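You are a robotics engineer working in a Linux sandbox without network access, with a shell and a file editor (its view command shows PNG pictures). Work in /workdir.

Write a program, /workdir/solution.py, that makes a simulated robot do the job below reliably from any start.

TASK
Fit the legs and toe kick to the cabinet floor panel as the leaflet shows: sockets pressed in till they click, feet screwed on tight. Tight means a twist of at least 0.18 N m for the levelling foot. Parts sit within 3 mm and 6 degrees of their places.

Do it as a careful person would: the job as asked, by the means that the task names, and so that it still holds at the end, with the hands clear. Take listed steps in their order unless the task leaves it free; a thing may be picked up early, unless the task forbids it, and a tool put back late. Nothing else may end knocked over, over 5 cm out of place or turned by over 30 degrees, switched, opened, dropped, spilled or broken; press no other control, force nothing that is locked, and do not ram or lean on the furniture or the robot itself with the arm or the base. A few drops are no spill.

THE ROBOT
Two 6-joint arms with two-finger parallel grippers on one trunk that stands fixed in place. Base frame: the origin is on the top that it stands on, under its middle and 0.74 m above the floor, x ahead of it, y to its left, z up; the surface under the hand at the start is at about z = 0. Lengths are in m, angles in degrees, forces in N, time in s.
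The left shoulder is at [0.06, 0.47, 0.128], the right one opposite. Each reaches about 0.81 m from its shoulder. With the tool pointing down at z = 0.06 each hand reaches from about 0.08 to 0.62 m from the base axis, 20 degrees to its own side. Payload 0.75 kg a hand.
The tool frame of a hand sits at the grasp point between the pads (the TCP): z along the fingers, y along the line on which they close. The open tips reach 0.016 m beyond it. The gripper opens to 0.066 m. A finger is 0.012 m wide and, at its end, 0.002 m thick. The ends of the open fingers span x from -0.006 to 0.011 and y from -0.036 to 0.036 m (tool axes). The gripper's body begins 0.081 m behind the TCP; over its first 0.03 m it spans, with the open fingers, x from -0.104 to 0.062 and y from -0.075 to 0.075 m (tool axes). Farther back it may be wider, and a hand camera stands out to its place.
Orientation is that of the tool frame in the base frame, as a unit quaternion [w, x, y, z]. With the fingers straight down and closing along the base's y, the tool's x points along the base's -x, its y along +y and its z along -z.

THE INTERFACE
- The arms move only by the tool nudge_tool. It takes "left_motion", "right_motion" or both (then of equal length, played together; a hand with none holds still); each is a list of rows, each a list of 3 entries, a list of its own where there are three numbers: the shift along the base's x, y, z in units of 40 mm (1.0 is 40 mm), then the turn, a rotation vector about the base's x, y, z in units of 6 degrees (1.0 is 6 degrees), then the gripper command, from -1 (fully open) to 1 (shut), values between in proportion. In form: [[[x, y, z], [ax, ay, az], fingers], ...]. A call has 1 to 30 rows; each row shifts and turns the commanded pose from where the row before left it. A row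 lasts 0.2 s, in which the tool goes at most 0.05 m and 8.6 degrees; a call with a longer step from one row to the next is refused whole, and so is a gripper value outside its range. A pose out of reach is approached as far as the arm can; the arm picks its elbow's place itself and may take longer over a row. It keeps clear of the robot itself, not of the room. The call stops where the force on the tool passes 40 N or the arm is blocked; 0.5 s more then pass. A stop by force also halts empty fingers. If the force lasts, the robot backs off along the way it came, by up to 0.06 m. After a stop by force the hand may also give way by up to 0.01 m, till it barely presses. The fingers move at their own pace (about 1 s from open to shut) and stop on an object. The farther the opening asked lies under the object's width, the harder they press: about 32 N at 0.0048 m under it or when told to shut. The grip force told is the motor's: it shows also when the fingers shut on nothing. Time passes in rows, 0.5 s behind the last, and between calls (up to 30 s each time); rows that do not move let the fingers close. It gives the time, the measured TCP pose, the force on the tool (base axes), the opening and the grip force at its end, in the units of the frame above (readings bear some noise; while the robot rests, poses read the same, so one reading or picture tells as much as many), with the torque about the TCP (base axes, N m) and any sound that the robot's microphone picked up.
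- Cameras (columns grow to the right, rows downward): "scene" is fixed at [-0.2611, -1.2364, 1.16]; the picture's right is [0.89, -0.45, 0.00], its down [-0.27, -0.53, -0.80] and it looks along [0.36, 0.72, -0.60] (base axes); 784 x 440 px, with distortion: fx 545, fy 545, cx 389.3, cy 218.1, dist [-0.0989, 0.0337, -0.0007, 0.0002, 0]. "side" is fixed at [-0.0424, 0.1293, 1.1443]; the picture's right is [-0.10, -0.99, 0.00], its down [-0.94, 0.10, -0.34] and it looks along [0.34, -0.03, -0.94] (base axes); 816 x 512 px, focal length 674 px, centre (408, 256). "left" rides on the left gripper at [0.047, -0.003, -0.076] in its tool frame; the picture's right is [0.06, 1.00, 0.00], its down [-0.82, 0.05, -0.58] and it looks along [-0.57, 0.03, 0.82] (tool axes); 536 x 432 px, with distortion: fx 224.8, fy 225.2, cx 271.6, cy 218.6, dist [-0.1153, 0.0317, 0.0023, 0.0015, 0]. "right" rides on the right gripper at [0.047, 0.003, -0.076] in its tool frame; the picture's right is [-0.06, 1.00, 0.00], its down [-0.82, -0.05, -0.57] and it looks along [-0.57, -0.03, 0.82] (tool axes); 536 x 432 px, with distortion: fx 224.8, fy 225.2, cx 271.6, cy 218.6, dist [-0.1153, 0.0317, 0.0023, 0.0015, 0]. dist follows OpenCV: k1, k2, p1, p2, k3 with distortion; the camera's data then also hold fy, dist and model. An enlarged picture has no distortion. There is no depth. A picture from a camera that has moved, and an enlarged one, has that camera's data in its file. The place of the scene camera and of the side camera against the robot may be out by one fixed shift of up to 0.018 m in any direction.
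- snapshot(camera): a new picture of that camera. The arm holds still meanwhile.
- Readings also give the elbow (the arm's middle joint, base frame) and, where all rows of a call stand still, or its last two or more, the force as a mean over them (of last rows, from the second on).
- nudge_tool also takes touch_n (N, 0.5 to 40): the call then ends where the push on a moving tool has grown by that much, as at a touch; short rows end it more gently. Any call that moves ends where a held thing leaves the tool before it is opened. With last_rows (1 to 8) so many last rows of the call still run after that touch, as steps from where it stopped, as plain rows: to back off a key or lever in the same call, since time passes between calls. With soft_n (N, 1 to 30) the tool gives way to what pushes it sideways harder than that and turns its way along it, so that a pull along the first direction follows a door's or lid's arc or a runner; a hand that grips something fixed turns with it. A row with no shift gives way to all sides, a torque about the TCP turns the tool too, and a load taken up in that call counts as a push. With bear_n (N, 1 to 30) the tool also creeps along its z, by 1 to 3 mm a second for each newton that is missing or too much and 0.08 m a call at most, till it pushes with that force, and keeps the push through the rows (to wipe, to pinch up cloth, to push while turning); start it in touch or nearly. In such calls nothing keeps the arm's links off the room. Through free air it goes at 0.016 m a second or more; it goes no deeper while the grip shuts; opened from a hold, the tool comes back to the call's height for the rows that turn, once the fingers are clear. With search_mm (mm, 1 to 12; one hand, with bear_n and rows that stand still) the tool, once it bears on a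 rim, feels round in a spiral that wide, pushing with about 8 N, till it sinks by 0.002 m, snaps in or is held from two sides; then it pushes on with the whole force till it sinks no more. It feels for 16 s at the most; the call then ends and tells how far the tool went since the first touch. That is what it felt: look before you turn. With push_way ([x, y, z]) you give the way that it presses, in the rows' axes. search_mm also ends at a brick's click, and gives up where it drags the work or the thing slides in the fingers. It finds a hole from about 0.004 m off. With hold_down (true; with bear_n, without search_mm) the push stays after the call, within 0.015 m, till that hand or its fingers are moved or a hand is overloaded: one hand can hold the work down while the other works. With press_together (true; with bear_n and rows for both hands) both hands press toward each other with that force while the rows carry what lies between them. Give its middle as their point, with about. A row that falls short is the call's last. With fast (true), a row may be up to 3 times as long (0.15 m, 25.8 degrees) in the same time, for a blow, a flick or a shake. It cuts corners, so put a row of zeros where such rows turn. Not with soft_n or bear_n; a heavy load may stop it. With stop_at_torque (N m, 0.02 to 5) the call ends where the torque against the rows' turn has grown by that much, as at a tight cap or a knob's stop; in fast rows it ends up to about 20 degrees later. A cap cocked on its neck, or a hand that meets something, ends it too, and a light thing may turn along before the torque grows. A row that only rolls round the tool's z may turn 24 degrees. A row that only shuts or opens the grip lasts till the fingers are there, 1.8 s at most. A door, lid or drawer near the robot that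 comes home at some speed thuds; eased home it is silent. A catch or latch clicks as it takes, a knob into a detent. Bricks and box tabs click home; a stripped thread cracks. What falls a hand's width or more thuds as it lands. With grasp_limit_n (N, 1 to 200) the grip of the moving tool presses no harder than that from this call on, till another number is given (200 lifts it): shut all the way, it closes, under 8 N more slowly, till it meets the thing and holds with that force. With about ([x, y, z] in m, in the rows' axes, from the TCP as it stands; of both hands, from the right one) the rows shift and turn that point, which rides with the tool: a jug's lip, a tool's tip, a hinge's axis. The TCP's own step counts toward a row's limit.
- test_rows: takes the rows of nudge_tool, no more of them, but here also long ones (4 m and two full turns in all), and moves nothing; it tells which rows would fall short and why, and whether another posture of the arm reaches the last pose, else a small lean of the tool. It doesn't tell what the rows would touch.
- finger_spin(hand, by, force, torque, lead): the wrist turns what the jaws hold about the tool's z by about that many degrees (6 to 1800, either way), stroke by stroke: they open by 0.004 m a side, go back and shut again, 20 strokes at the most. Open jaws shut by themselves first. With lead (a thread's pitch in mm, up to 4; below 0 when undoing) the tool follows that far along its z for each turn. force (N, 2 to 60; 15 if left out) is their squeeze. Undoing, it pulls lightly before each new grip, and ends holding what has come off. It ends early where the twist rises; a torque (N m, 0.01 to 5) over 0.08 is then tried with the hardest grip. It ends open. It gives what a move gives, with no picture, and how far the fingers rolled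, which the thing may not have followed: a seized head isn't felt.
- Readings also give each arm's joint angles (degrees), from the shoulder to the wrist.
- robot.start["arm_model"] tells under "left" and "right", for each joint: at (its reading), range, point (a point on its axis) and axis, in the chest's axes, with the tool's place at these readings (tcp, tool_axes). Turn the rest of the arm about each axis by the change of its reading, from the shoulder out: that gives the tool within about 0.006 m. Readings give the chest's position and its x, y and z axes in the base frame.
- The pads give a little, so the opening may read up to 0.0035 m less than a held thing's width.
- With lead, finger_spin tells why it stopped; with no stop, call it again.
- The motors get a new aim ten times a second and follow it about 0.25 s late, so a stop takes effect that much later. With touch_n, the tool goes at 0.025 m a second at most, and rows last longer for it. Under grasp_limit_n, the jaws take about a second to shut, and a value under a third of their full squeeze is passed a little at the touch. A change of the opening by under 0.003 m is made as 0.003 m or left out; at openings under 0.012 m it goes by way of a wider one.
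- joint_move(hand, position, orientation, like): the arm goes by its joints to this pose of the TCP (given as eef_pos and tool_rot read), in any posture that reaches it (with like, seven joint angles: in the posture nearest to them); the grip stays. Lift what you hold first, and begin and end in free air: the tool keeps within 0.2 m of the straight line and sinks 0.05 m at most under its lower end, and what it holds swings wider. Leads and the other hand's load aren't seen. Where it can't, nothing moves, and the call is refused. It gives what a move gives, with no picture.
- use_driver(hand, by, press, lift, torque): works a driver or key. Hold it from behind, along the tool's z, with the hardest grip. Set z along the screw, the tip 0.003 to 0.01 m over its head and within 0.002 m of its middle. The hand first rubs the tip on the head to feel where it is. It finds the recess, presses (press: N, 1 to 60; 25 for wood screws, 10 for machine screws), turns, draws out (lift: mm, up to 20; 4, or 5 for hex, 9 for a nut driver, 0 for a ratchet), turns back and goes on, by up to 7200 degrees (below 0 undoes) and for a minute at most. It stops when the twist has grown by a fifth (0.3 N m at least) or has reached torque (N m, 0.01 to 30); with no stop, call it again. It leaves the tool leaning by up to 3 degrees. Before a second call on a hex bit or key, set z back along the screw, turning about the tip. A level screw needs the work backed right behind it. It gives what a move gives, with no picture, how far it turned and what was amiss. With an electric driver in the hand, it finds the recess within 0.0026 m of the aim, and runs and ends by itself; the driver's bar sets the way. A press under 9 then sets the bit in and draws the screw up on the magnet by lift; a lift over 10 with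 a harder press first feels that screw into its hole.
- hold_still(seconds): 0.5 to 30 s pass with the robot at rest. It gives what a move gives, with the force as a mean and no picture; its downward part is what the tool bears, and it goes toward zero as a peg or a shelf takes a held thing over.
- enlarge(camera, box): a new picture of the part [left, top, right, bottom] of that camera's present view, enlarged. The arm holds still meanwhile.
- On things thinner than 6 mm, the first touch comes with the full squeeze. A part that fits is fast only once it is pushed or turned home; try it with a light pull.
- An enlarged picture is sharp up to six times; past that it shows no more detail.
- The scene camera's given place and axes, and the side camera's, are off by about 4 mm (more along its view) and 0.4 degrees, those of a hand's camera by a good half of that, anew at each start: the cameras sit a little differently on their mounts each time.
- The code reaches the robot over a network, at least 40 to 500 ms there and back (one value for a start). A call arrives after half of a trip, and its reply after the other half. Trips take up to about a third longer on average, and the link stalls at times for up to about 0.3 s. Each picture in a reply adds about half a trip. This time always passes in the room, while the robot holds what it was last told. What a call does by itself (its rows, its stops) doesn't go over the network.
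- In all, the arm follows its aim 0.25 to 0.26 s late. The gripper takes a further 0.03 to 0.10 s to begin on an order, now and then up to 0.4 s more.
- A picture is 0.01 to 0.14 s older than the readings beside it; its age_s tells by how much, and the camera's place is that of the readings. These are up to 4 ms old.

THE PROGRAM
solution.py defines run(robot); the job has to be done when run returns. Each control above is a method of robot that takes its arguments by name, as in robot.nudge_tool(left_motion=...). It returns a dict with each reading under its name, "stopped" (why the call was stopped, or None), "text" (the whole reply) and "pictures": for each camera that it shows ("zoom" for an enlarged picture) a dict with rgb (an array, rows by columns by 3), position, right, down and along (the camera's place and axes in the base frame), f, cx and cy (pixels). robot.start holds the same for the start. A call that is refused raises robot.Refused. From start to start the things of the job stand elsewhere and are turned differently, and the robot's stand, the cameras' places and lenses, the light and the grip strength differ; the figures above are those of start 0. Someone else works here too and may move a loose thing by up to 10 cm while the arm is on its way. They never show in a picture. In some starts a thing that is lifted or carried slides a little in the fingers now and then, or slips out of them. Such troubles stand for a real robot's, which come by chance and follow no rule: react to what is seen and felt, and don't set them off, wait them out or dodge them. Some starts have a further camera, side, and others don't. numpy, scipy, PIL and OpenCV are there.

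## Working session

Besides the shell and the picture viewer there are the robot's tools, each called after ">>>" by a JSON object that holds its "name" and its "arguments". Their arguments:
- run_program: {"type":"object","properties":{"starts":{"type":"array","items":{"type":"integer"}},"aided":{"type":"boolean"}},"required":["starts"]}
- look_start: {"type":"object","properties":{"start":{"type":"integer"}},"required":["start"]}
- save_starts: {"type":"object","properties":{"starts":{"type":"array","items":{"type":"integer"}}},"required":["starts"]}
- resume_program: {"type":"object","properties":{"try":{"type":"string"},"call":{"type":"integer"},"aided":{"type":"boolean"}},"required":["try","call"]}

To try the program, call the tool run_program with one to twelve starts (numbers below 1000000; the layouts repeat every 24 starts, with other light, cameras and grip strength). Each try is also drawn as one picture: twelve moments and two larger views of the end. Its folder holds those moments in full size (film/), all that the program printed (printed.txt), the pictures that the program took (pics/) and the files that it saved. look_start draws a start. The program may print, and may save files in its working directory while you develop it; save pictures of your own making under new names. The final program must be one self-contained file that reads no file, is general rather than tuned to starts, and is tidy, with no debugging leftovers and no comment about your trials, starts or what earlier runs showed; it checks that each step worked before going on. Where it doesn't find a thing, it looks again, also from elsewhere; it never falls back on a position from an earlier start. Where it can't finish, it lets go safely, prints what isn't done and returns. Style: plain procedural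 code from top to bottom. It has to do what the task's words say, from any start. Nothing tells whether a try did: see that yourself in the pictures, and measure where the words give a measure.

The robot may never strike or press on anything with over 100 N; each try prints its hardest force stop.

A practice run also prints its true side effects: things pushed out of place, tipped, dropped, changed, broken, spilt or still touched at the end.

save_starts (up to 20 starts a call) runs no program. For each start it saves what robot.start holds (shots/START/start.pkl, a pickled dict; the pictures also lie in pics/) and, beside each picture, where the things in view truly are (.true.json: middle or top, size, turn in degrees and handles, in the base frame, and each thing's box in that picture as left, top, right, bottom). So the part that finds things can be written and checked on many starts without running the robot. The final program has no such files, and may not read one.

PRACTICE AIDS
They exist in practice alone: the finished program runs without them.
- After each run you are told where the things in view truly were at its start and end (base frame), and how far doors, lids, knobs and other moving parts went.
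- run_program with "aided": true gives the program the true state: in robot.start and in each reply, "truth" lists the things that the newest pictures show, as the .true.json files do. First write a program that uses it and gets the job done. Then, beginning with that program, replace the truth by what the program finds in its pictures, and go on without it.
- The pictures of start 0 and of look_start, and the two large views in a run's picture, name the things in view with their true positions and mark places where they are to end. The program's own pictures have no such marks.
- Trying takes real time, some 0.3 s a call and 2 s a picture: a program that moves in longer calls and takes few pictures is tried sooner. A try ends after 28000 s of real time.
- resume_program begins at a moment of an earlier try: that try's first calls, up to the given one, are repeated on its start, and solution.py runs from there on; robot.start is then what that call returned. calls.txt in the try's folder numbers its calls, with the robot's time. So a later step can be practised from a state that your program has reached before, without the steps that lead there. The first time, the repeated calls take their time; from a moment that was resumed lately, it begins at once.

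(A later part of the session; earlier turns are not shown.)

>>> {"name": "run_program", "arguments": {"starts": [75,77,78,79,80,85,87,88,94,95,72,76]}}

```text
start 75: the program ran to its end; ended at 1395 s after 797 calls; force stops 0; side effects: none; picture: runs/034_start75/film.png
truly, at the start (base frame, m): cabinet floor panel middle [0.341, -0.03, 0.009], turned -90.0 degrees; square leg middle [0.328, -0.534, 0.044], turned -78.0 degrees; square leg middle [0.228, -0.551, 0.044], turned -146.0 degrees; square leg middle [0.157, -0.147, 0.044], turned -103.0 degrees; square leg middle [0.467, -0.258, 0.044], turned 14.0 degrees; toe kick clip middle [0.211, 0.217, 0.015], turned -44.0 degrees; toe kick clip middle [0.592, 0.273, 0.015], turned 8.0 degrees; toe kick board middle [0.38, 0.37, 0.056], turned 0.0 degrees; leg socket middle [0.146, -0.058, 0.018], turned -123.0 degrees; levelling foot middle [0.051, -0.223, 0.018], turned -70.0 degrees; leg socket middle [0.361, 0.484, 0.018], turned -153.0 degrees; levelling foot middle [0.426, -0.395, 0.018], turned 79.0 degrees; leg socket middle [0.435, 0.193, 0.018], turned 65.0 degrees; levelling foot middle [0.296, -0.328, 0.018], turned -33.0 degrees; leg socket middle [0.313, 0.302, 0.018], turned -81.0 degrees; levelling foot middle [0.248, -0.459, 0.018], turned 147.0 degrees
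truly, at the end (base frame, m): cabinet floor panel middle [0.34, -0.027, 0.009], turned -91.0 degrees; square leg middle [0.244, 0.099, 0.068], turned -92.0 degrees; square leg middle [0.351, -0.152, 0.068], turned -2.0 degrees; square leg middle [0.241, -0.151, 0.068], turned -92.0 degrees; square leg middle [0.354, 0.097, 0.068], turned -92.0 degrees; toe kick clip middle [0.366, 0.097, 0.059], turned -93.0 degrees; toe kick clip middle [0.364, -0.153, 0.059], turned -93.0 degrees; toe kick board middle [0.399, -0.029, 0.064], turned -91.0 degrees; leg socket middle [0.351, -0.152, 0.027], turned -91.0 degrees; levelling foot middle [0.241, -0.151, 0.108], turned -115.0 degrees; leg socket middle [0.354, 0.097, 0.027], turned 179.0 degrees; levelling foot middle [0.354, 0.097, 0.108], turned 122.0 degrees; leg socket middle [0.244, 0.099, 0.027], turned 89.0 degrees; levelling foot middle [0.244, 0.099, 0.108], turned -37.0 degrees; leg socket middle [0.241, -0.151, 0.027], turned 89.0 degrees; levelling foot middle [0.351, -0.152, 0.108], turned -170.0 degrees

start 77: the program ran to its end; ended at 1463 s after 712 calls; force stops 0; side effects: none; picture: runs/034_start77/film.png
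truly, at the start (base frame, m): cabinet floor panel middle [0.354, 0.022, 0.009], turned -90.0 degrees; square leg middle [0.271, -0.322, 0.044], turned 119.0 degrees; square leg middle [0.533, -0.316, 0.044], turned 105.0 degrees; square leg middle [0.158, -0.081, 0.044], turned 54.0 degrees; square leg middle [0.089, -0.07, 0.044], turned -74.0 degrees; toe kick clip middle [0.273, 0.554, 0.015], turned -117.0 degrees; toe kick clip middle [0.538, 0.361, 0.015], turned -105.0 degrees; toe kick board middle [0.38, 0.47, 0.056], turned 0.0 degrees; leg socket middle [0.148, 0.073, 0.018], turned -161.0 degrees; levelling foot middle [0.452, -0.204, 0.018], turned 169.0 degrees; leg socket middle [0.07, 0.314, 0.018], turned -46.0 degrees; levelling foot middle [0.215, -0.207, 0.018], turned 106.0 degrees; leg socket middle [0.238, 0.322, 0.018], turned -2.0 degrees; levelling foot middle [0.187, -0.294, 0.018], turned 134.0 degrees; leg socket middle [0.325, 0.293, 0.018], turned -98.0 degrees; levelling foot middle [0.344, -0.265, 0.018], turned -27.0 degrees
truly, at the end (base frame, m): cabinet floor panel middle [0.354, 0.021, 0.009], turned -89.0 degrees; square leg middle [0.257, -0.105, 0.068], turned 179.0 degrees; square leg middle [0.365, 0.146, 0.068], turned 89.0 degrees; square leg middle [0.367, -0.104, 0.068], turned -1.0 degrees; square leg middle [0.255, 0.145, 0.068], turned 179.0 degrees; toe kick clip middle [0.379, -0.104, 0.059], turned -90.0 degrees; toe kick clip middle [0.377, 0.146, 0.059], turned -91.0 degrees; toe kick board middle [0.413, 0.021, 0.064], turned -90.0 degrees; leg socket middle [0.367, -0.104, 0.027], turned -179.0 degrees; levelling foot middle [0.365, 0.146, 0.108], turned 123.0 degrees; leg socket middle [0.257, -0.105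, 0.027], turned 1.0 degrees; levelling foot middle [0.255, 0.145, 0.108], turned -75.0 degrees; leg socket middle [0.365, 0.146, 0.027], turned 1.0 degrees; levelling foot middle [0.367, -0.104, 0.108], turned 133.0 degrees; leg socket middle [0.255, 0.145, 0.027], turned -89.0 degrees; levelling foot middle [0.257, -0.105, 0.108], turned -27.0 degrees

start 78: the program ran to its end; ended at 1216 s after 702 calls; force stops 0; side effects: none; picture: runs/034_start78/film.png
truly, at the start (base frame, m): cabinet floor panel middle [0.345, 0.022, 0.009], turned 92.0 degrees; square leg middle [0.09, -0.274, 0.044], turned 159.0 degrees; square leg middle [0.524, -0.193, 0.044], turned -27.0 degrees; square leg middle [0.163, -0.189, 0.044], turned -13.0 degrees; square leg middle [0.526, -0.25, 0.044], turned 175.0 degrees; toe kick clip middle [0.126, 0.15, 0.015], turned -17.0 degrees; toe kick clip middle [0.472, 0.28, 0.015], turned -115.0 degrees; toe kick board middle [0.38, 0.47, 0.056], turned 0.0 degrees; leg socket middle [0.368, 0.344, 0.018], turned 156.0 degrees; levelling foot middle [0.331, -0.283, 0.018], turned -161.0 degrees; leg socket middle [0.237, 0.378, 0.018], turned 173.0 degrees; levelling foot middle [0.199, -0.388, 0.018], turned -8.0 degrees; leg socket middle [0.341, 0.246, 0.018], turned -16.0 degrees; levelling foot middle [0.423, -0.222, 0.018], turned -21.0 degrees; leg socket middle [0.183, 0.276, 0.018], turned 127.0 degrees; levelling foot middle [0.491, -0.345, 0.018], turned -3.0 degrees
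truly, at the end (base frame, m): cabinet floor panel middle [0.346, 0.022, 0.009], turned 92.0 degrees; square leg middle [0.447, -0.1, 0.068], turned 90.0 degrees; square leg middle [0.441, 0.15, 0.068], turned 90.0 degrees; square leg middle [0.337, -0.103, 0.068], turned 0.0 degrees; square leg middle [0.331, 0.147, 0.068], turned 180.0 degrees; toe kick clip middle [0.318, 0.146, 0.059], turned 91.0 degrees; toe kick clip middle [0.325, -0.103, 0.059], turned 90.0 degrees; toe kick board middle [0.286, 0.02, 0.064], turned 92.0 degrees; leg socket middle [0.337, -0.103, 0.027], turned 92.0 degrees; levelling foot middle [0.447, -0.1, 0.108], turned -160.0 degrees; leg socket middle [0.331, 0.147, 0.027], turned -178.0 degrees; levelling foot middle [0.331, 0.146, 0.108], turned -54.0 degrees; leg socket middle [0.441, 0.15, 0.027], turned 2.0 degrees; levelling foot middle [0.337, -0.103, 0.108], turned -21.0 degrees; leg socket middle [0.447, -0.1, 0.027], turned 92.0 degrees; levelling foot middle [0.441, 0.15, 0.108], turned -46.0 degrees

start 79: the program ran to its end; ended at 1290 s after 675 calls; force stops 0; side effects: none; picture: runs/034_start79/film.png
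truly, at the start (base frame, m): cabinet floor panel middle [0.34, 0.1, 0.009], turned -90.0 degrees; square leg middle [0.214, -0.351, 0.044], turned -178.0 degrees; square leg middle [0.355, -0.116, 0.044], turned -54.0 degrees; square leg middle [0.522, -0.07, 0.044], turned 44.0 degrees; square leg middle [0.467, -0.144, 0.044], turned -154.0 degrees; toe kick clip middle [0.263, 0.392, 0.015], turned 23.0 degrees; toe kick clip middle [0.521, 0.169, 0.015], turned -8.0 degrees; toe kick board middle [0.307, 0.662, 0.046], turned -165.0 degrees; leg socket middle [0.509, 0.45, 0.018], turned 171.0 degrees; levelling foot middle [0.356, -0.374, 0.018], turned 114.0 degrees; leg socket middle [0.238, 0.503, 0.018], turned -57.0 degrees; levelling foot middle [0.124, -0.063, 0.018], turned 62.0 degrees; leg socket middle [0.462, 0.365, 0.018], turned -114.0 degrees; levelling foot middle [0.477, -0.255, 0.018], turned 19.0 degrees; leg socket middle [0.128, 0.241, 0.018], turned -27.0 degrees; levelling foot middle [0.343, -0.223, 0.018], turned -16.0 degrees
truly, at the end (base frame, m): cabinet floor panel middle [0.339, 0.101, 0.009], turned -90.0 degrees; square leg middle [0.241, 0.226, 0.068], turned -91.0 degrees; square leg middle [0.35, -0.024, 0.068], turned -2.0 degrees; square leg middle [0.351, 0.226, 0.068], turned 90.0 degrees; square leg middle [0.24, -0.024, 0.068], turned -92.0 degrees; toe kick clip middle [0.364, 0.225, 0.059], turned -90.0 degrees; toe kick clip middle [0.363, -0.024, 0.059], turned -91.0 degrees; toe kick board middle [0.398, 0.101, 0.064], turned -90.0 degrees; leg socket middle [0.24, -0.024, 0.027], turned 90.0 degrees; levelling foot middle [0.241, 0.226, 0.108], turned 73.0 degrees; leg socket middle [0.241, 0.226, 0.027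], turned -90.0 degrees; levelling foot middle [0.351, 0.225, 0.108], turned 105.0 degrees; leg socket middle [0.35, -0.024, 0.027], turned 180.0 degrees; levelling foot middle [0.35, -0.024, 0.108], turned 16.0 degrees; leg socket middle [0.351, 0.226, 0.027], turned 0.0 degrees; levelling foot middle [0.24, -0.024, 0.108], turned 31.0 degrees

start 80: the program ran to its end; ended at 1357 s after 732 calls; force stops 0; side effects: none; picture: runs/034_start80/film.png
truly, at the start (base frame, m): cabinet floor panel middle [0.336, 0.059, 0.009], turned -91.0 degrees; square leg middle [0.099, -0.021, 0.044], turned -92.0 degrees; square leg middle [0.16, -0.235, 0.044], turned -109.0 degrees; square leg middle [0.284, -0.192, 0.044], turned 88.0 degrees; square leg middle [0.429, -0.203, 0.044], turned 90.0 degrees; toe kick clip middle [0.46, 0.302, 0.015], turned -126.0 degrees; toe kick clip middle [0.504, 0.423, 0.015], turned 41.0 degrees; toe kick board middle [0.421, 0.56, 0.046], turned 168.0 degrees; leg socket middle [0.105, 0.127, 0.018], turned 60.0 degrees; levelling foot middle [0.606, -0.294, 0.018], turned 88.0 degrees; leg socket middle [0.317, 0.399, 0.018], turned -52.0 degrees; levelling foot middle [0.534, -0.148, 0.018], turned -24.0 degrees; leg socket middle [0.315, 0.282, 0.018], turned -85.0 degrees; levelling foot middle [0.301, -0.326, 0.018], turned 141.0 degrees; leg socket middle [0.104, 0.226, 0.018], turned 19.0 degrees; levelling foot middle [0.284, -0.432, 0.018], turned -165.0 degrees
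truly, at the end (base frame, m): cabinet floor panel middle [0.337, 0.059, 0.009], turned -91.0 degrees; square leg middle [0.351, 0.183, 0.068], turned -91.0 degrees; square leg middle [0.237, -0.064, 0.068], turned -92.0 degrees; square leg middle [0.348, -0.067, 0.068], turned 89.0 degrees; square leg middle [0.241, 0.185, 0.068], turned 88.0 degrees; toe kick clip middle [0.364, 0.182, 0.059], turned -92.0 degrees; toe kick clip middle [0.36, -0.068, 0.059], turned -92.0 degrees; toe kick board middle [0.398, 0.056, 0.064], turned -91.0 degrees; leg socket middle [0.241, 0.185, 0.027], turned 89.0 degrees; levelling foot middle [0.352, 0.183, 0.108], turned 134.0 degrees; leg socket middle [0.347, -0.066, 0.027], turned -91.0 degrees; levelling foot middle [0.241, 0.185, 0.108], turned 18.0 degrees; leg socket middle [0.351, 0.184, 0.027], turned -91.0 degrees; levelling foot middle [0.348, -0.067, 0.109], turned 142.0 degrees; leg socket middle [0.237, -0.064, 0.027], turned -1.0 degrees; levelling foot middle [0.237, -0.064, 0.108], turned -75.0 degrees

start 85: the program ran to its end; ended at 1514 s after 816 calls; force stops 0; side effects: none; picture: runs/034_start85/film.png
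truly, at the start (base frame, m): cabinet floor panel middle [0.366, 0.01, 0.009], turned -89.0 degrees; square leg middle [0.153, 0.051, 0.044], turned 22.0 degrees; square leg middle [0.16, -0.362, 0.044], turned -85.0 degrees; square leg middle [0.097, -0.337, 0.044], turned 150.0 degrees; square leg middle [0.305, -0.328, 0.044], turned -122.0 degrees; toe kick clip middle [0.534, 0.249, 0.015], turned -161.0 degrees; toe kick clip middle [0.236, 0.265, 0.015], turned -142.0 degrees; toe kick board middle [0.38, 0.47, 0.056], turned 0.0 degrees; leg socket middle [0.62, 0.281, 0.018], turned 90.0 degrees; levelling foot middle [0.264, -0.237, 0.018], turned 113.0 degrees; leg socket middle [0.482, 0.59, 0.018], turned -51.0 degrees; levelling foot middle [0.373, -0.253, 0.018], turned 109.0 degrees; leg socket middle [0.372, 0.367, 0.018], turned 154.0 degrees; levelling foot middle [0.478, -0.251, 0.018], turned -22.0 degrees; leg socket middle [0.062, 0.296, 0.018], turned 102.0 degrees; levelling foot middle [0.146, -0.065, 0.018], turned 136.0 degrees
truly, at the end (base frame, m): cabinet floor panel middle [0.365, 0.011, 0.009], turned -89.0 degrees; square leg middle [0.266, 0.134, 0.068], turned 0.0 degrees; square leg middle [0.375, 0.136, 0.068], turned -90.0 degrees; square leg middle [0.379, -0.114, 0.068], turned 179.0 degrees; square leg middle [0.269, -0.116, 0.068], turned -91.0 degrees; toe kick clip middle [0.392, -0.114, 0.059], turned -90.0 degrees; toe kick clip middle [0.388, 0.136, 0.059], turned -90.0 degrees; toe kick board middle [0.424, 0.012, 0.064], turned -89.0 degrees; leg socket middle [0.269, -0.116, 0.027], turned 1.0 degrees; levelling foot middle [0.379, -0.114, 0.108], turned 111.0 degrees; leg socket middle [0.376, 0.136,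 0.027], turned -89.0 degrees; levelling foot middle [0.269, -0.116, 0.108], turned 106.0 degrees; leg socket middle [0.379, -0.114, 0.027], turned 91.0 degrees; levelling foot middle [0.266, 0.134, 0.108], turned -23.0 degrees; leg socket middle [0.266, 0.134, 0.027], turned -179.0 degrees; levelling foot middle [0.375, 0.136, 0.108], turned 179.0 degrees

start 87: the program ran to its end; ended at 1205 s after 674 calls; force stops 0; side effects: none; picture: runs/034_start87/film.png
truly, at the start (base frame, m): cabinet floor panel middle [0.335, 0.018, 0.009], turned -91.0 degrees; square leg middle [0.32, -0.224, 0.044], turned -54.0 degrees; square leg middle [0.229, -0.215, 0.044], turned 11.0 degrees; square leg middle [0.528, -0.08, 0.044], turned -115.0 degrees; square leg middle [0.261, -0.304, 0.044], turned 146.0 degrees; toe kick clip middle [0.405, 0.304, 0.015], turned -164.0 degrees; toe kick clip middle [0.578, 0.398, 0.015], turned -110.0 degrees; toe kick board middle [0.38, 0.47, 0.056], turned 0.0 degrees; leg socket middle [0.27, 0.302, 0.018], turned -135.0 degrees; levelling foot middle [0.266, -0.442, 0.018], turned -144.0 degrees; leg socket middle [0.138, 0.256, 0.018], turned 140.0 degrees; levelling foot middle [0.157, -0.307, 0.018], turned 65.0 degrees; leg socket middle [0.037, 0.28, 0.018], turned 178.0 degrees; levelling foot middle [0.449, -0.302, 0.018], turned 83.0 degrees; leg socket middle [0.329, 0.562, 0.018], turned -124.0 degrees; levelling foot middle [0.345, -0.449, 0.018], turned 0.0 degrees
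truly, at the end (base frame, m): cabinet floor panel middle [0.336, 0.018, 0.009], turned -91.0 degrees; square leg middle [0.236, -0.105, 0.068], turned -3.0 degrees; square leg middle [0.24, 0.144, 0.068], turned -93.0 degrees; square leg middle [0.35, 0.143, 0.068], turned 177.0 degrees; square leg middle [0.346, -0.107, 0.068], turned 177.0 degrees; toe kick clip middle [0.362, 0.142, 0.059], turned -92.0 degrees; toe kick clip middle [0.358, -0.108, 0.059], turned -92.0 degrees; toe kick board middle [0.395, 0.017, 0.064], turned -91.0 degrees; leg socket middle [0.24, 0.144, 0.027], turned 179.0 degrees; levelling foot middle [0.236, -0.105, 0.108], turned -101.0 degrees; leg socket middle [0.35, 0.143, 0.027], turned 179.0 degrees; levelling foot middle [0.35, 0.143, 0.108], turned 63.0 degrees; leg socket middle [0.236, -0.105, 0.027], turned 179.0 degrees; levelling foot middle [0.24, 0.144, 0.108], turned 81.0 degrees; leg socket middle [0.346, -0.107, 0.027], turned -91.0 degrees; levelling foot middle [0.346, -0.107, 0.108], turned 41.0 degrees

start 88: the program ran to its end; ended at 1477 s after 706 calls; force stops 0; side effects: none; picture: runs/034_start88/film.png
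truly, at the start (base frame, m): cabinet floor panel middle [0.315, 0.15, 0.009], turned -90.0 degrees; square leg middle [0.419, -0.107, 0.044], turned 23.0 degrees; square leg middle [0.177, -0.105, 0.044], turned -79.0 degrees; square leg middle [0.5, -0.123, 0.044], turned -20.0 degrees; square leg middle [0.353, -0.334, 0.044], turned 92.0 degrees; toe kick clip middle [0.414, 0.405, 0.015], turned -37.0 degrees; toe kick clip middle [0.608, 0.443, 0.015], turned -48.0 degrees; toe kick board middle [0.38, 0.57, 0.056], turned 0.0 degrees; leg socket middle [0.104, 0.293, 0.018], turned 126.0 degrees; levelling foot middle [0.247, -0.27, 0.018], turned 98.0 degrees; leg socket middle [0.291, 0.658, 0.018], turned -158.0 degrees; levelling foot middle [0.361, -0.206, 0.018], turned 21.0 degrees; leg socket middle [0.528, 0.664, 0.018], turned 113.0 degrees; levelling foot middle [0.26, -0.119, 0.018], turned -14.0 degrees; leg socket middle [0.287, 0.435, 0.018], turned -75.0 degrees; levelling foot middle [0.098, -0.16, 0.018], turned -65.0 degrees
truly, at the end (base frame, m): cabinet floor panel middle [0.317, 0.15, 0.009], turned -90.0 degrees; square leg middle [0.328, 0.025, 0.068], turned 90.0 degrees; square leg middle [0.329, 0.275, 0.068], turned -1.0 degrees; square leg middle [0.219, 0.275, 0.068], turned -2.0 degrees; square leg middle [0.218, 0.025, 0.068], turned 178.0 degrees; toe kick clip middle [0.342, 0.274, 0.059], turned -92.0 degrees; toe kick clip middle [0.341, 0.025, 0.059], turned -92.0 degrees; toe kick board middle [0.376, 0.149, 0.064], turned -90.0 degrees; leg socket middle [0.329, 0.275, 0.027], turned 180.0 degrees; levelling foot middle [0.218, 0.025, 0.108], turned 141.0 degrees; leg socket middle [0.328, 0.025, 0.027], turned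 180.0 degrees; levelling foot middle [0.328, 0.025, 0.108], turned 21.0 degrees; leg socket middle [0.218, 0.025, 0.027], turned 90.0 degrees; levelling foot middle [0.329, 0.275, 0.108], turned -152.0 degrees; leg socket middle [0.219, 0.275, 0.027], turned -90.0 degrees; levelling foot middle [0.219, 0.275, 0.108], turned 112.0 degrees

start 94: the program ran to its end; ended at 1271 s after 690 calls; force stops 0; side effects: none; picture: runs/034_start94/film.png
truly, at the start (base frame, m): cabinet floor panel middle [0.323, 0.048, 0.009], turned 88.0 degrees; square leg middle [0.514, -0.147, 0.044], turned 120.0 degrees; square leg middle [0.275, -0.287, 0.044], turned 119.0 degrees; square leg middle [0.389, -0.184, 0.044], turned 144.0 degrees; square leg middle [0.179, -0.376, 0.044], turned -93.0 degrees; toe kick clip middle [0.454, 0.264, 0.015], turned 84.0 degrees; toe kick clip middle [0.342, 0.285, 0.015], turned 147.0 degrees; toe kick board middle [0.38, 0.47, 0.056], turned 0.0 degrees; leg socket middle [0.282, 0.57, 0.018], turned -8.0 degrees; levelling foot middle [0.357, -0.48, 0.018], turned -33.0 degrees; leg socket middle [0.139, 0.301, 0.018], turned 67.0 degrees; levelling foot middle [0.027, -0.133, 0.018], turned -112.0 degrees; leg socket middle [0.255, 0.289, 0.018], turned -84.0 degrees; levelling foot middle [0.426, -0.351, 0.018], turned -87.0 degrees; leg socket middle [0.309, 0.379, 0.018], turned -100.0 degrees; levelling foot middle [0.311, -0.199, 0.018], turned -30.0 degrees
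truly, at the end (base frame, m): cabinet floor panel middle [0.325, 0.049, 0.009], turned 88.0 degrees; square leg middle [0.426, 0.171, 0.068], turned -93.0 degrees; square leg middle [0.309, -0.075, 0.068], turned 177.0 degrees; square leg middle [0.419, -0.079, 0.068], turned 176.0 degrees; square leg middle [0.316, 0.174, 0.068], turned -3.0 degrees; toe kick clip middle [0.297, -0.075, 0.059], turned 86.0 degrees; toe kick clip middle [0.304, 0.175, 0.059], turned 86.0 degrees; toe kick board middle [0.267, 0.052, 0.064], turned 88.0 degrees; leg socket middle [0.419, -0.079, 0.027], turned 178.0 degrees; levelling foot middle [0.309, -0.075, 0.108], turned 10.0 degrees; leg socket middle [0.426, 0.171, 0.027], turned 88.0 degrees; levelling foot middle [0.426, 0.171, 0.108], turned -64.0 degrees; leg socket middle [0.316, 0.174, 0.027], turned -92.0 degrees; levelling foot middle [0.419, -0.079, 0.108], turned -44.0 degrees; leg socket middle [0.309, -0.075, 0.027], turned -92.0 degrees; levelling foot middle [0.316, 0.174, 0.108], turned 9.0 degrees

start 95: the program ran to its end; ended at 1348 s after 724 calls; force stops 0; side effects: none; picture: runs/034_start95/film.png
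truly, at the start (base frame, m): cabinet floor panel middle [0.375, 0.056, 0.009], turned -98.0 degrees; square leg middle [0.372, -0.248, 0.044], turned 171.0 degrees; square leg middle [0.241, -0.388, 0.044], turned -53.0 degrees; square leg middle [0.175, -0.155, 0.044], turned -33.0 degrees; square leg middle [0.533, -0.17, 0.044], turned -9.0 degrees; toe kick clip middle [0.558, 0.341, 0.015], turned -23.0 degrees; toe kick clip middle [0.453, 0.31, 0.015], turned 47.0 degrees; toe kick board middle [0.38, 0.47, 0.056], turned 0.0 degrees; leg socket middle [0.272, 0.294, 0.018], turned -107.0 degrees; levelling foot middle [0.043, -0.259, 0.018], turned 62.0 degrees; leg socket middle [0.101, 0.301, 0.018], turned 69.0 degrees; levelling foot middle [0.449, -0.206, 0.018], turned 13.0 degrees; leg socket middle [0.136, 0.172, 0.018], turned -110.0 degrees; levelling foot middle [0.231, -0.297, 0.018], turned -169.0 degrees; leg socket middle [0.363, 0.367, 0.018], turned 25.0 degrees; levelling foot middle [0.403, -0.43, 0.018], turned -73.0 degrees
truly, at the end (base frame, m): cabinet floor panel middle [0.375, 0.056, 0.009], turned -98.0 degrees; square leg middle [0.404, 0.178, 0.068], turned 170.0 degrees; square leg middle [0.37, -0.07, 0.068], turned -10.0 degrees; square leg middle [0.261, -0.055, 0.068], turned -9.0 degrees; square leg middle [0.295, 0.193, 0.068], turned 80.0 degrees; toe kick clip middle [0.416, 0.176, 0.059], turned -99.0 degrees; toe kick clip middle [0.382, -0.072, 0.059], turned -99.0 degrees; toe kick board middle [0.433, 0.047, 0.064], turned -98.0 degrees; leg socket middle [0.37, -0.07, 0.027], turned 172.0 degrees; levelling foot middle [0.261, -0.055, 0.108], turned 55.0 degrees; leg socket middle [0.404, 0.178, 0.027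], turned 82.0 degrees; levelling foot middle [0.404, 0.178, 0.108], turned 47.0 degrees; leg socket middle [0.261, -0.055, 0.027], turned -98.0 degrees; levelling foot middle [0.37, -0.07, 0.108], turned -177.0 degrees; leg socket middle [0.295, 0.193, 0.027], turned -8.0 degrees; levelling foot middle [0.295, 0.193, 0.108], turned -37.0 degrees

start 72: the program ran to its end; ended at 1456 s after 763 calls; force stops 0; side effects: none; picture: runs/034_start72/film.png
truly, at the start (base frame, m): cabinet floor panel middle [0.369, 0.125, 0.009], turned -89.0 degrees; square leg middle [0.474, -0.389, 0.044], turned 87.0 degrees; square leg middle [0.435, -0.194, 0.044], turned 23.0 degrees; square leg middle [0.373, -0.256, 0.044], turned 166.0 degrees; square leg middle [0.404, -0.138, 0.044], turned -123.0 degrees; toe kick clip middle [0.239, 0.338, 0.015], turned 88.0 degrees; toe kick clip middle [0.411, 0.355, 0.015], turned 173.0 degrees; toe kick board middle [0.38, 0.52, 0.056], turned 0.0 degrees; leg socket middle [0.317, 0.447, 0.018], turned 94.0 degrees; levelling foot middle [0.25, -0.284, 0.018], turned -42.0 degrees; leg socket middle [0.152, 0.285, 0.018], turned -23.0 degrees; levelling foot middle [0.144, -0.105, 0.018], turned 14.0 degrees; leg socket middle [0.491, 0.372, 0.018], turned -91.0 degrees; levelling foot middle [0.446, -0.32, 0.018], turned -141.0 degrees; leg socket middle [0.379, 0.631, 0.018], turned 95.0 degrees; levelling foot middle [0.251, -0.145, 0.018], turned -101.0 degrees
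truly, at the end (base frame, m): cabinet floor panel middle [0.37, 0.126, 0.009], turned -89.0 degrees; square leg middle [0.275, -0.001, 0.068], turned 179.0 degrees; square leg middle [0.27, 0.25, 0.068], turned 90.0 degrees; square leg middle [0.385, 0.001, 0.068], turned 180.0 degrees; square leg middle [0.379, 0.251, 0.068], turned 90.0 degrees; toe kick clip middle [0.397, 0.001, 0.059], turned -90.0 degrees; toe kick clip middle [0.391, 0.251, 0.059], turned -90.0 degrees; toe kick board middle [0.429, 0.127, 0.064], turned -89.0 degrees; leg socket middle [0.384, 0.001, 0.027], turned -89.0 degrees; levelling foot middle [0.275, -0.001, 0.108], turned -44.0 degrees; leg socket middle [0.269, 0.249, 0.027], turned 1.0 degrees; levelling foot middle [0.27, 0.25, 0.108], turned 56.0 degrees; leg socket middle [0.275, -0.001, 0.027], turned -179.0 degrees; levelling foot middle [0.379, 0.251, 0.108], turned -9.0 degrees; leg socket middle [0.379, 0.251, 0.027], turned 1.0 degrees; levelling foot middle [0.385, 0.001, 0.108], turned -103.0 degrees

start 76: the program ran to its end; ended at 1344 s after 705 calls; force stops 0; side effects: none; picture: runs/034_start76/film.png
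truly, at the start (base frame, m): cabinet floor panel middle [0.294, -0.039, 0.009], turned -3.0 degrees; square leg middle [0.401, -0.267, 0.044], turned -18.0 degrees; square leg middle [0.238, -0.307, 0.044], turned -111.0 degrees; square leg middle [0.281, -0.234, 0.044], turned -143.0 degrees; square leg middle [0.527, -0.267, 0.044], turned 162.0 degrees; toe kick clip middle [0.292, 0.288, 0.015], turned 33.0 degrees; toe kick clip middle [0.453, 0.268, 0.015], turned -103.0 degrees; toe kick board middle [0.38, 0.37, 0.056], turned 0.0 degrees; leg socket middle [0.323, 0.178, 0.018], turned 62.0 degrees; levelling foot middle [0.257, -0.465, 0.018], turned 34.0 degrees; leg socket middle [0.053, 0.241, 0.018], turned -7.0 degrees; levelling foot middle [0.388, -0.471, 0.018], turned -106.0 degrees; leg socket middle [0.494, 0.176, 0.018], turned -142.0 degrees; levelling foot middle [0.469, -0.37, 0.018], turned 83.0 degrees; leg socket middle [0.641, 0.209, 0.018], turned -47.0 degrees; levelling foot middle [0.319, -0.359, 0.018], turned -150.0 degrees
truly, at the end (base frame, m): cabinet floor panel middle [0.293, -0.039, 0.009], turned -3.0 degrees; square leg middle [0.413, -0.143, 0.068], turned -4.0 degrees; square leg middle [0.163, -0.131, 0.068], turned -94.0 degrees; square leg middle [0.169, -0.019, 0.069], turned -93.0 degrees; square leg middle [0.419, -0.033, 0.068], turned -93.0 degrees; toe kick clip middle [0.169, -0.006, 0.06], turned -2.0 degrees; toe kick clip middle [0.419, -0.02, 0.059], turned -2.0 degrees; toe kick board middle [0.295, 0.022, 0.064], turned -3.0 degrees; leg socket middle [0.413, -0.143, 0.027], turned -3.0 degrees; levelling foot middle [0.169, -0.017, 0.109], turned 122.0 degrees; leg socket middle [0.169, -0.021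, 0.027], turned -3.0 degrees; levelling foot middle [0.413, -0.143, 0.108], turned -64.0 degrees; leg socket middle [0.163, -0.131, 0.027], turned 177.0 degrees; levelling foot middle [0.163, -0.131, 0.108], turned 170.0 degrees; leg socket middle [0.418, -0.033, 0.027], turned -93.0 degrees; levelling foot middle [0.419, -0.033, 0.108], turned -150.0 degrees
```

```bash
cd /workdir; ls; ls runs | tail -20; wc -l src/*.py; grep -E 'lost|failed|dropped|sweep|look again|no plan|seated board|centre board|screwed' runs/034_*/log.txt | cut -c1-220
```

```text
an1.pkl
an1.py
an2.py
an3.py
an4.py
an5.py
an6.py
an7.py
b1.py
b2.py
b3.py
b4.py
build.py
c1.py
c2.py
c3.py
conc.txt
d1.py
d2.py
d3.py
d4.pkl
d4.py
d5.py
d6.py
d7.py
dev
dims.py
e.py
ed.py
k1.py
k2.py
k3.py
k4.py
kin0.py
kin1.py
l1.py
l2.py
l3.py
lay.py
lg.py
lib.py
mem.py
mon.sh
mont.py
mv.py
off.py
p30.txt
p31.txt
pic.py
pics
pl.py
pl2.py
plot.py
pm.py
q1.py
resume.txt
runs
shots
sol_031.py
solution.py
src
src_030
src_031
src_old1
st1.py
start0
sv.py
t1.py
t2.py
t3.pkl
t3.py
t4.py
truth.py
v
vw.py
031_start62
031_start63
031_start64
031_start66
031_start70
031_start71
032_start54
033_start64
034_start72
034_start75
034_start76
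034_start77
034_start78
034_start79
034_start80
034_start85
034_start87
034_start88
034_start94
034_start95
   15 src/00_head.py
   58 src/10_geometry.py
   64 src/20_shapes.py
  127 src/30_parts.py
  117 src/40_fit.py
  245 src/50_arm.py
  100 src/60_search.py
  104 src/62_find.py
   53 src/65_calib.py
  180 src/70_plan.py
  179 src/75_survey.py
  379 src/80_handle.py
   78 src/90_main.py
 1699 total
runs/034_start72/log.txt:[355 617] lost clip [ 0.25  0.34 -0.  ]
runs/034_start72/log.txt:[355 617] look again at [ 0.25  0.34 -0.  ]
runs/034_start72/log.txt:[431 752]   seated board 0 True [-0.61  2.36 -1.88  0.02  0.27 -0.  ] None
runs/034_start72/log.txt:[493 880]   screwed True 1088 1.6 True None
runs/034_start72/log.txt:[550 1002]   screwed True 1080 1.0 True None
runs/034_start72/log.txt:[661 1238]   screwed True 1108 0.8 True None
runs/034_start72/log.txt:[733 1396]   screwed True 1088 0.7 True None
runs/034_start72/log.txt:[737 1403] lost board [0.44 0.13 0.02]
runs/034_start72/log.txt:[737 1403] centre board False True [ 0. -0.  0.] None None
runs/034_start72/log.txt:[737 1403] look again at [0.44 0.13 0.  ]
runs/034_start72/log.txt:[760 1450]   seated board 0 True [-0.75 -0.41 -0.53 -0.01  0.13  0.41] None
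runs/034_start75/log.txt:[67 159] lost socket [ 0.15 -0.05  0.  ]
runs/034_start75/log.txt:[67 159] look again at [ 0.15 -0.05  0.  ]
runs/034_start75/log.txt:[504 840]   seated board 0 True [ 0.24 -1.09 -1.38 -0.02 -0.2  -0.25] None
runs/034_start75/log.txt:[556 950]   screwed True 1088 -0.5 True None
runs/034_start75/log.txt:[613 1062]   screwed True 1088 1.6 True None
runs/034_start75/log.txt:[687 1206]   screwed True 1088 1.4 True None
runs/034_start75/log.txt:[790 1380]   screwed True 1088 0.6 True None
runs/034_start75/log.txt:[794 1389] centre board True True [ 0.22 -0.02 -0.  ] None None
runs/034_start76/log.txt:[431 740]   seated board 0 True [ 2.54  0.18 -0.5   0.01  0.    0.07] None
runs/034_start76/log.txt:[487 862]   screwed True 1088 0.1 True None
runs/034_start76/log.txt:[542 980]   screwed True 1088 0.1 True None
runs/034_start76/log.txt:[598 1097]   screwed True 1088 0.0 True None
runs/034_start76/log.txt:[682 1298]   screwed True 1088 0.2 True None
runs/034_start76/log.txt:[686 1309] centre board True True [ 2.18 -0.33 -0.  ] None None
runs/034_start76/log.txt:[702 1335] centre board True True [-0.76  1.18 -0.  ] None None
runs/034_start77/log.txt:[398 763]   failed to fit
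runs/034_start77/log.txt:[465 895]   seated board 0 True [-1.33  1.22 -1.06  0.06  0.14  0.25] None
runs/034_start77/log.txt:[517 1013]   screwed True 1088 1.1 True None
runs/034_start77/log.txt:[567 1126]   screwed True 1088 0.8 True None
runs/034_start77/log.txt:[637 1288]   screwed True 1088 0.9 True None
runs/034_start77/log.txt:[706 1449]   screwed True 1088 0.3 True None
runs/034_start77/log.txt:[709 1455] centre board True True [ 0.32  0.05 -0.  ] None None
runs/034_start78/log.txt:[434 691]   seated board 0 True [-0.67 -0.   -0.25  0.06  0.08  0.13] None
runs/034_start78/log.txt:[487 800]   screwed True 1088 0.2 True None
runs/034_start78/log.txt:[546 909]   screwed True 1088 -0.6 True None
runs/034_start78/log.txt:[619 1056]   screwed True 1088 -1.0 True None
runs/034_start78/log.txt:[696 1207]   screwed True 1088 0.2 True None
runs/034_start78/log.txt:[699 1210] centre board True True [-0.34  0.36 -0.  ] None None
runs/034_start79/log.txt:[418 741]   seated board 0 True [-0.51  3.66 -1.46 -0.03  0.1  -0.12] None
runs/034_start79/log.txt:[477 867]   screwed True 1088 1.3 True None
runs/034_start79/log.txt:[537 994]   screwed True 1088 0.9 True None
runs/034_start79/log.txt:[598 1124]   screwed True 1088 0.7 True None
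runs/034_start79/log.txt:[669 1278]   screwed True 1088 0.8 True None
runs/034_start79/log.txt:[672 1284] centre board True True [-0.11  0.09 -0.  ] None None
runs/034_start80/log.txt:[417 700]   seated board 0 True [ 0.6  -2.27  0.08 -0.06 -0.08  0.25] None
runs/034_start80/log.txt:[477 824]   screwed True 1088 0.7 True None
runs/034_start80/log.txt:[533 948]   screwed True 1088 -0.5 True None
runs/034_start80/log.txt:[608 1107]   screwed True 1088 0.3 True None
runs/034_start80/log.txt:[683 1264]   screwed True 1088 0.2 True None
runs/034_start80/log.txt:[686 1269] centre board True True [-0.55  2.81  0.  ] None None
runs/034_start80/log.txt:[700 1292] lost board [0.41 0.06 0.02]
runs/034_start80/log.txt:[700 1292] look again at [0.41 0.06 0.  ]
runs/034_start80/log.txt:[729 1350]   seated board 0 True [ 1.45 -0.7  -1.87 -0.   -0.01 -0.18] None
runs/034_start85/log.txt:[64 142] look again at [-0.05  0.49  0.  ]
runs/034_start85/log.txt:[67 160] look again at [ 0.59  0.8  -0.  ]
runs/034_start85/log.txt:[74 181] look again at [ 0.75 -0.67  0.  ]
runs/034_start85/log.txt:[82 202] sweep again
runs/034_start85/log.txt:[121 280] look again at [0.54 0.8  0.  ]
runs/034_start85/log.txt:[129 303] look again at [0.28 0.8  0.  ]
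runs/034_start85/log.txt:[136 322] look again at [ 0.75 -0.66 -0.  ]
runs/034_start85/log.txt:[279 550] sweep again
runs/034_start85/log.txt:[398 750] lost leg [ 0.15 -0.36  0.  ]
runs/034_start85/log.txt:[398 750] look again at [ 0.15 -0.36  0.  ]
runs/034_start85/log.txt:[563 1014]   seated board 0 True [-0.51  0.65 -1.96 -0.    0.02 -0.17] None
runs/034_start85/log.txt:[620 1126]   screwed True 1088 1.2 True None
runs/034_start85/log.txt:[673 1233]   screwed True 1088 1.5 True None
runs/034_start85/log.txt:[736 1356]   screwed True 1088 1.6 True None
runs/034_start85/log.txt:[810 1503]   screwed True 1088 1.4 True None
runs/034_start85/log.txt:[813 1508] centre board True True [ 0.68  0.57 -0.  ] None None
runs/034_start87/log.txt:[66 153] lost socket [ 0.14  0.26 -0.  ]
runs/034_start87/log.txt:[66 153] look again at [ 0.14  0.26 -0.  ]
runs/034_start87/log.txt:[421 691]   seated board 0 True [ 0.47  0.81 -1.8   0.01  0.09 -0.21] None
runs/034_start87/log.txt:[472 800]   screwed True 1088 1.0 True None
runs/034_start87/log.txt:[527 910]   screwed True 1088 0.3 True None
runs/034_start87/log.txt:[596 1053]   screwed True 1088 0.6 True None
runs/034_start87/log.txt:[668 1194]   screwed True 1088 0.5 True None
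runs/034_start87/log.txt:[671 1199] centre board True True [ 0.03  0.41 -0.  ] None None
runs/034_start88/log.txt:[353 674] lost clip [ 0.18 -0.07 -0.  ]
runs/034_start88/log.txt:[353 674] look again at [ 0.18 -0.07 -0.  ]
runs/034_start88/log.txt:[423 819]   seated board 0 True [ 0.39 -0.39 -2.21 -0.02 -0.01 -0.02] None
runs/034_start88/log.txt:[490 970]   screwed True 1088 -1.0 True None
runs/034_start88/log.txt:[553 1108]   screwed True 1088 -1.1 True None
runs/034_start88/log.txt:[625 1289]   screwed True 1088 0.5 True None
runs/034_start88/log.txt:[700 1465]   screwed True 1088 -0.1 True None
runs/034_start88/log.txt:[703 1470] centre board True True [ 1.43 -0.22 -0.  ] None None
runs/034_start94/log.txt:[425 714]   seated board 0 True [-0.1   1.36 -0.46  0.01  0.05  0.1 ] None
runs/034_start94/log.txt:[479 830]   screwed True 1088 -0.2 True None
runs/034_start94/log.txt:[535 945]   screwed True 1088 0.5 True None
runs/034_start94/log.txt:[611 1103]   screwed True 1088 -0.2 True None
runs/034_start94/log.txt:[684 1260]   screwed True 1088 0.6 True None
runs/034_start94/log.txt:[687 1264] centre board True True [ 0.51  1.08 -0.  ] None None
runs/034_start95/log.txt:[290 499] lost leg [ 0.53 -0.16 -0.  ]
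runs/034_start95/log.txt:[290 499] look again at [ 0.53 -0.16 -0.  ]
runs/034_start95/log.txt:[452 776]   seated board 0 True [-0.61  0.68 -1.17 -0.05 -0.02 -0.17] None
runs/034_start95/log.txt:[509 900]   screwed True 1088 0.6 True None
runs/034_start95/log.txt:[566 1015]   screwed True 1088 0.7 True None
runs/034_start95/log.txt:[644 1176]   screwed True 1088 0.4 True None
runs/034_start95/log.txt:[718 1337]   screwed True 1088 0.5 True None
runs/034_start95/log.txt:[721 1341] centre board True True [ 0.32 -0.24 -0.  ] None None
```

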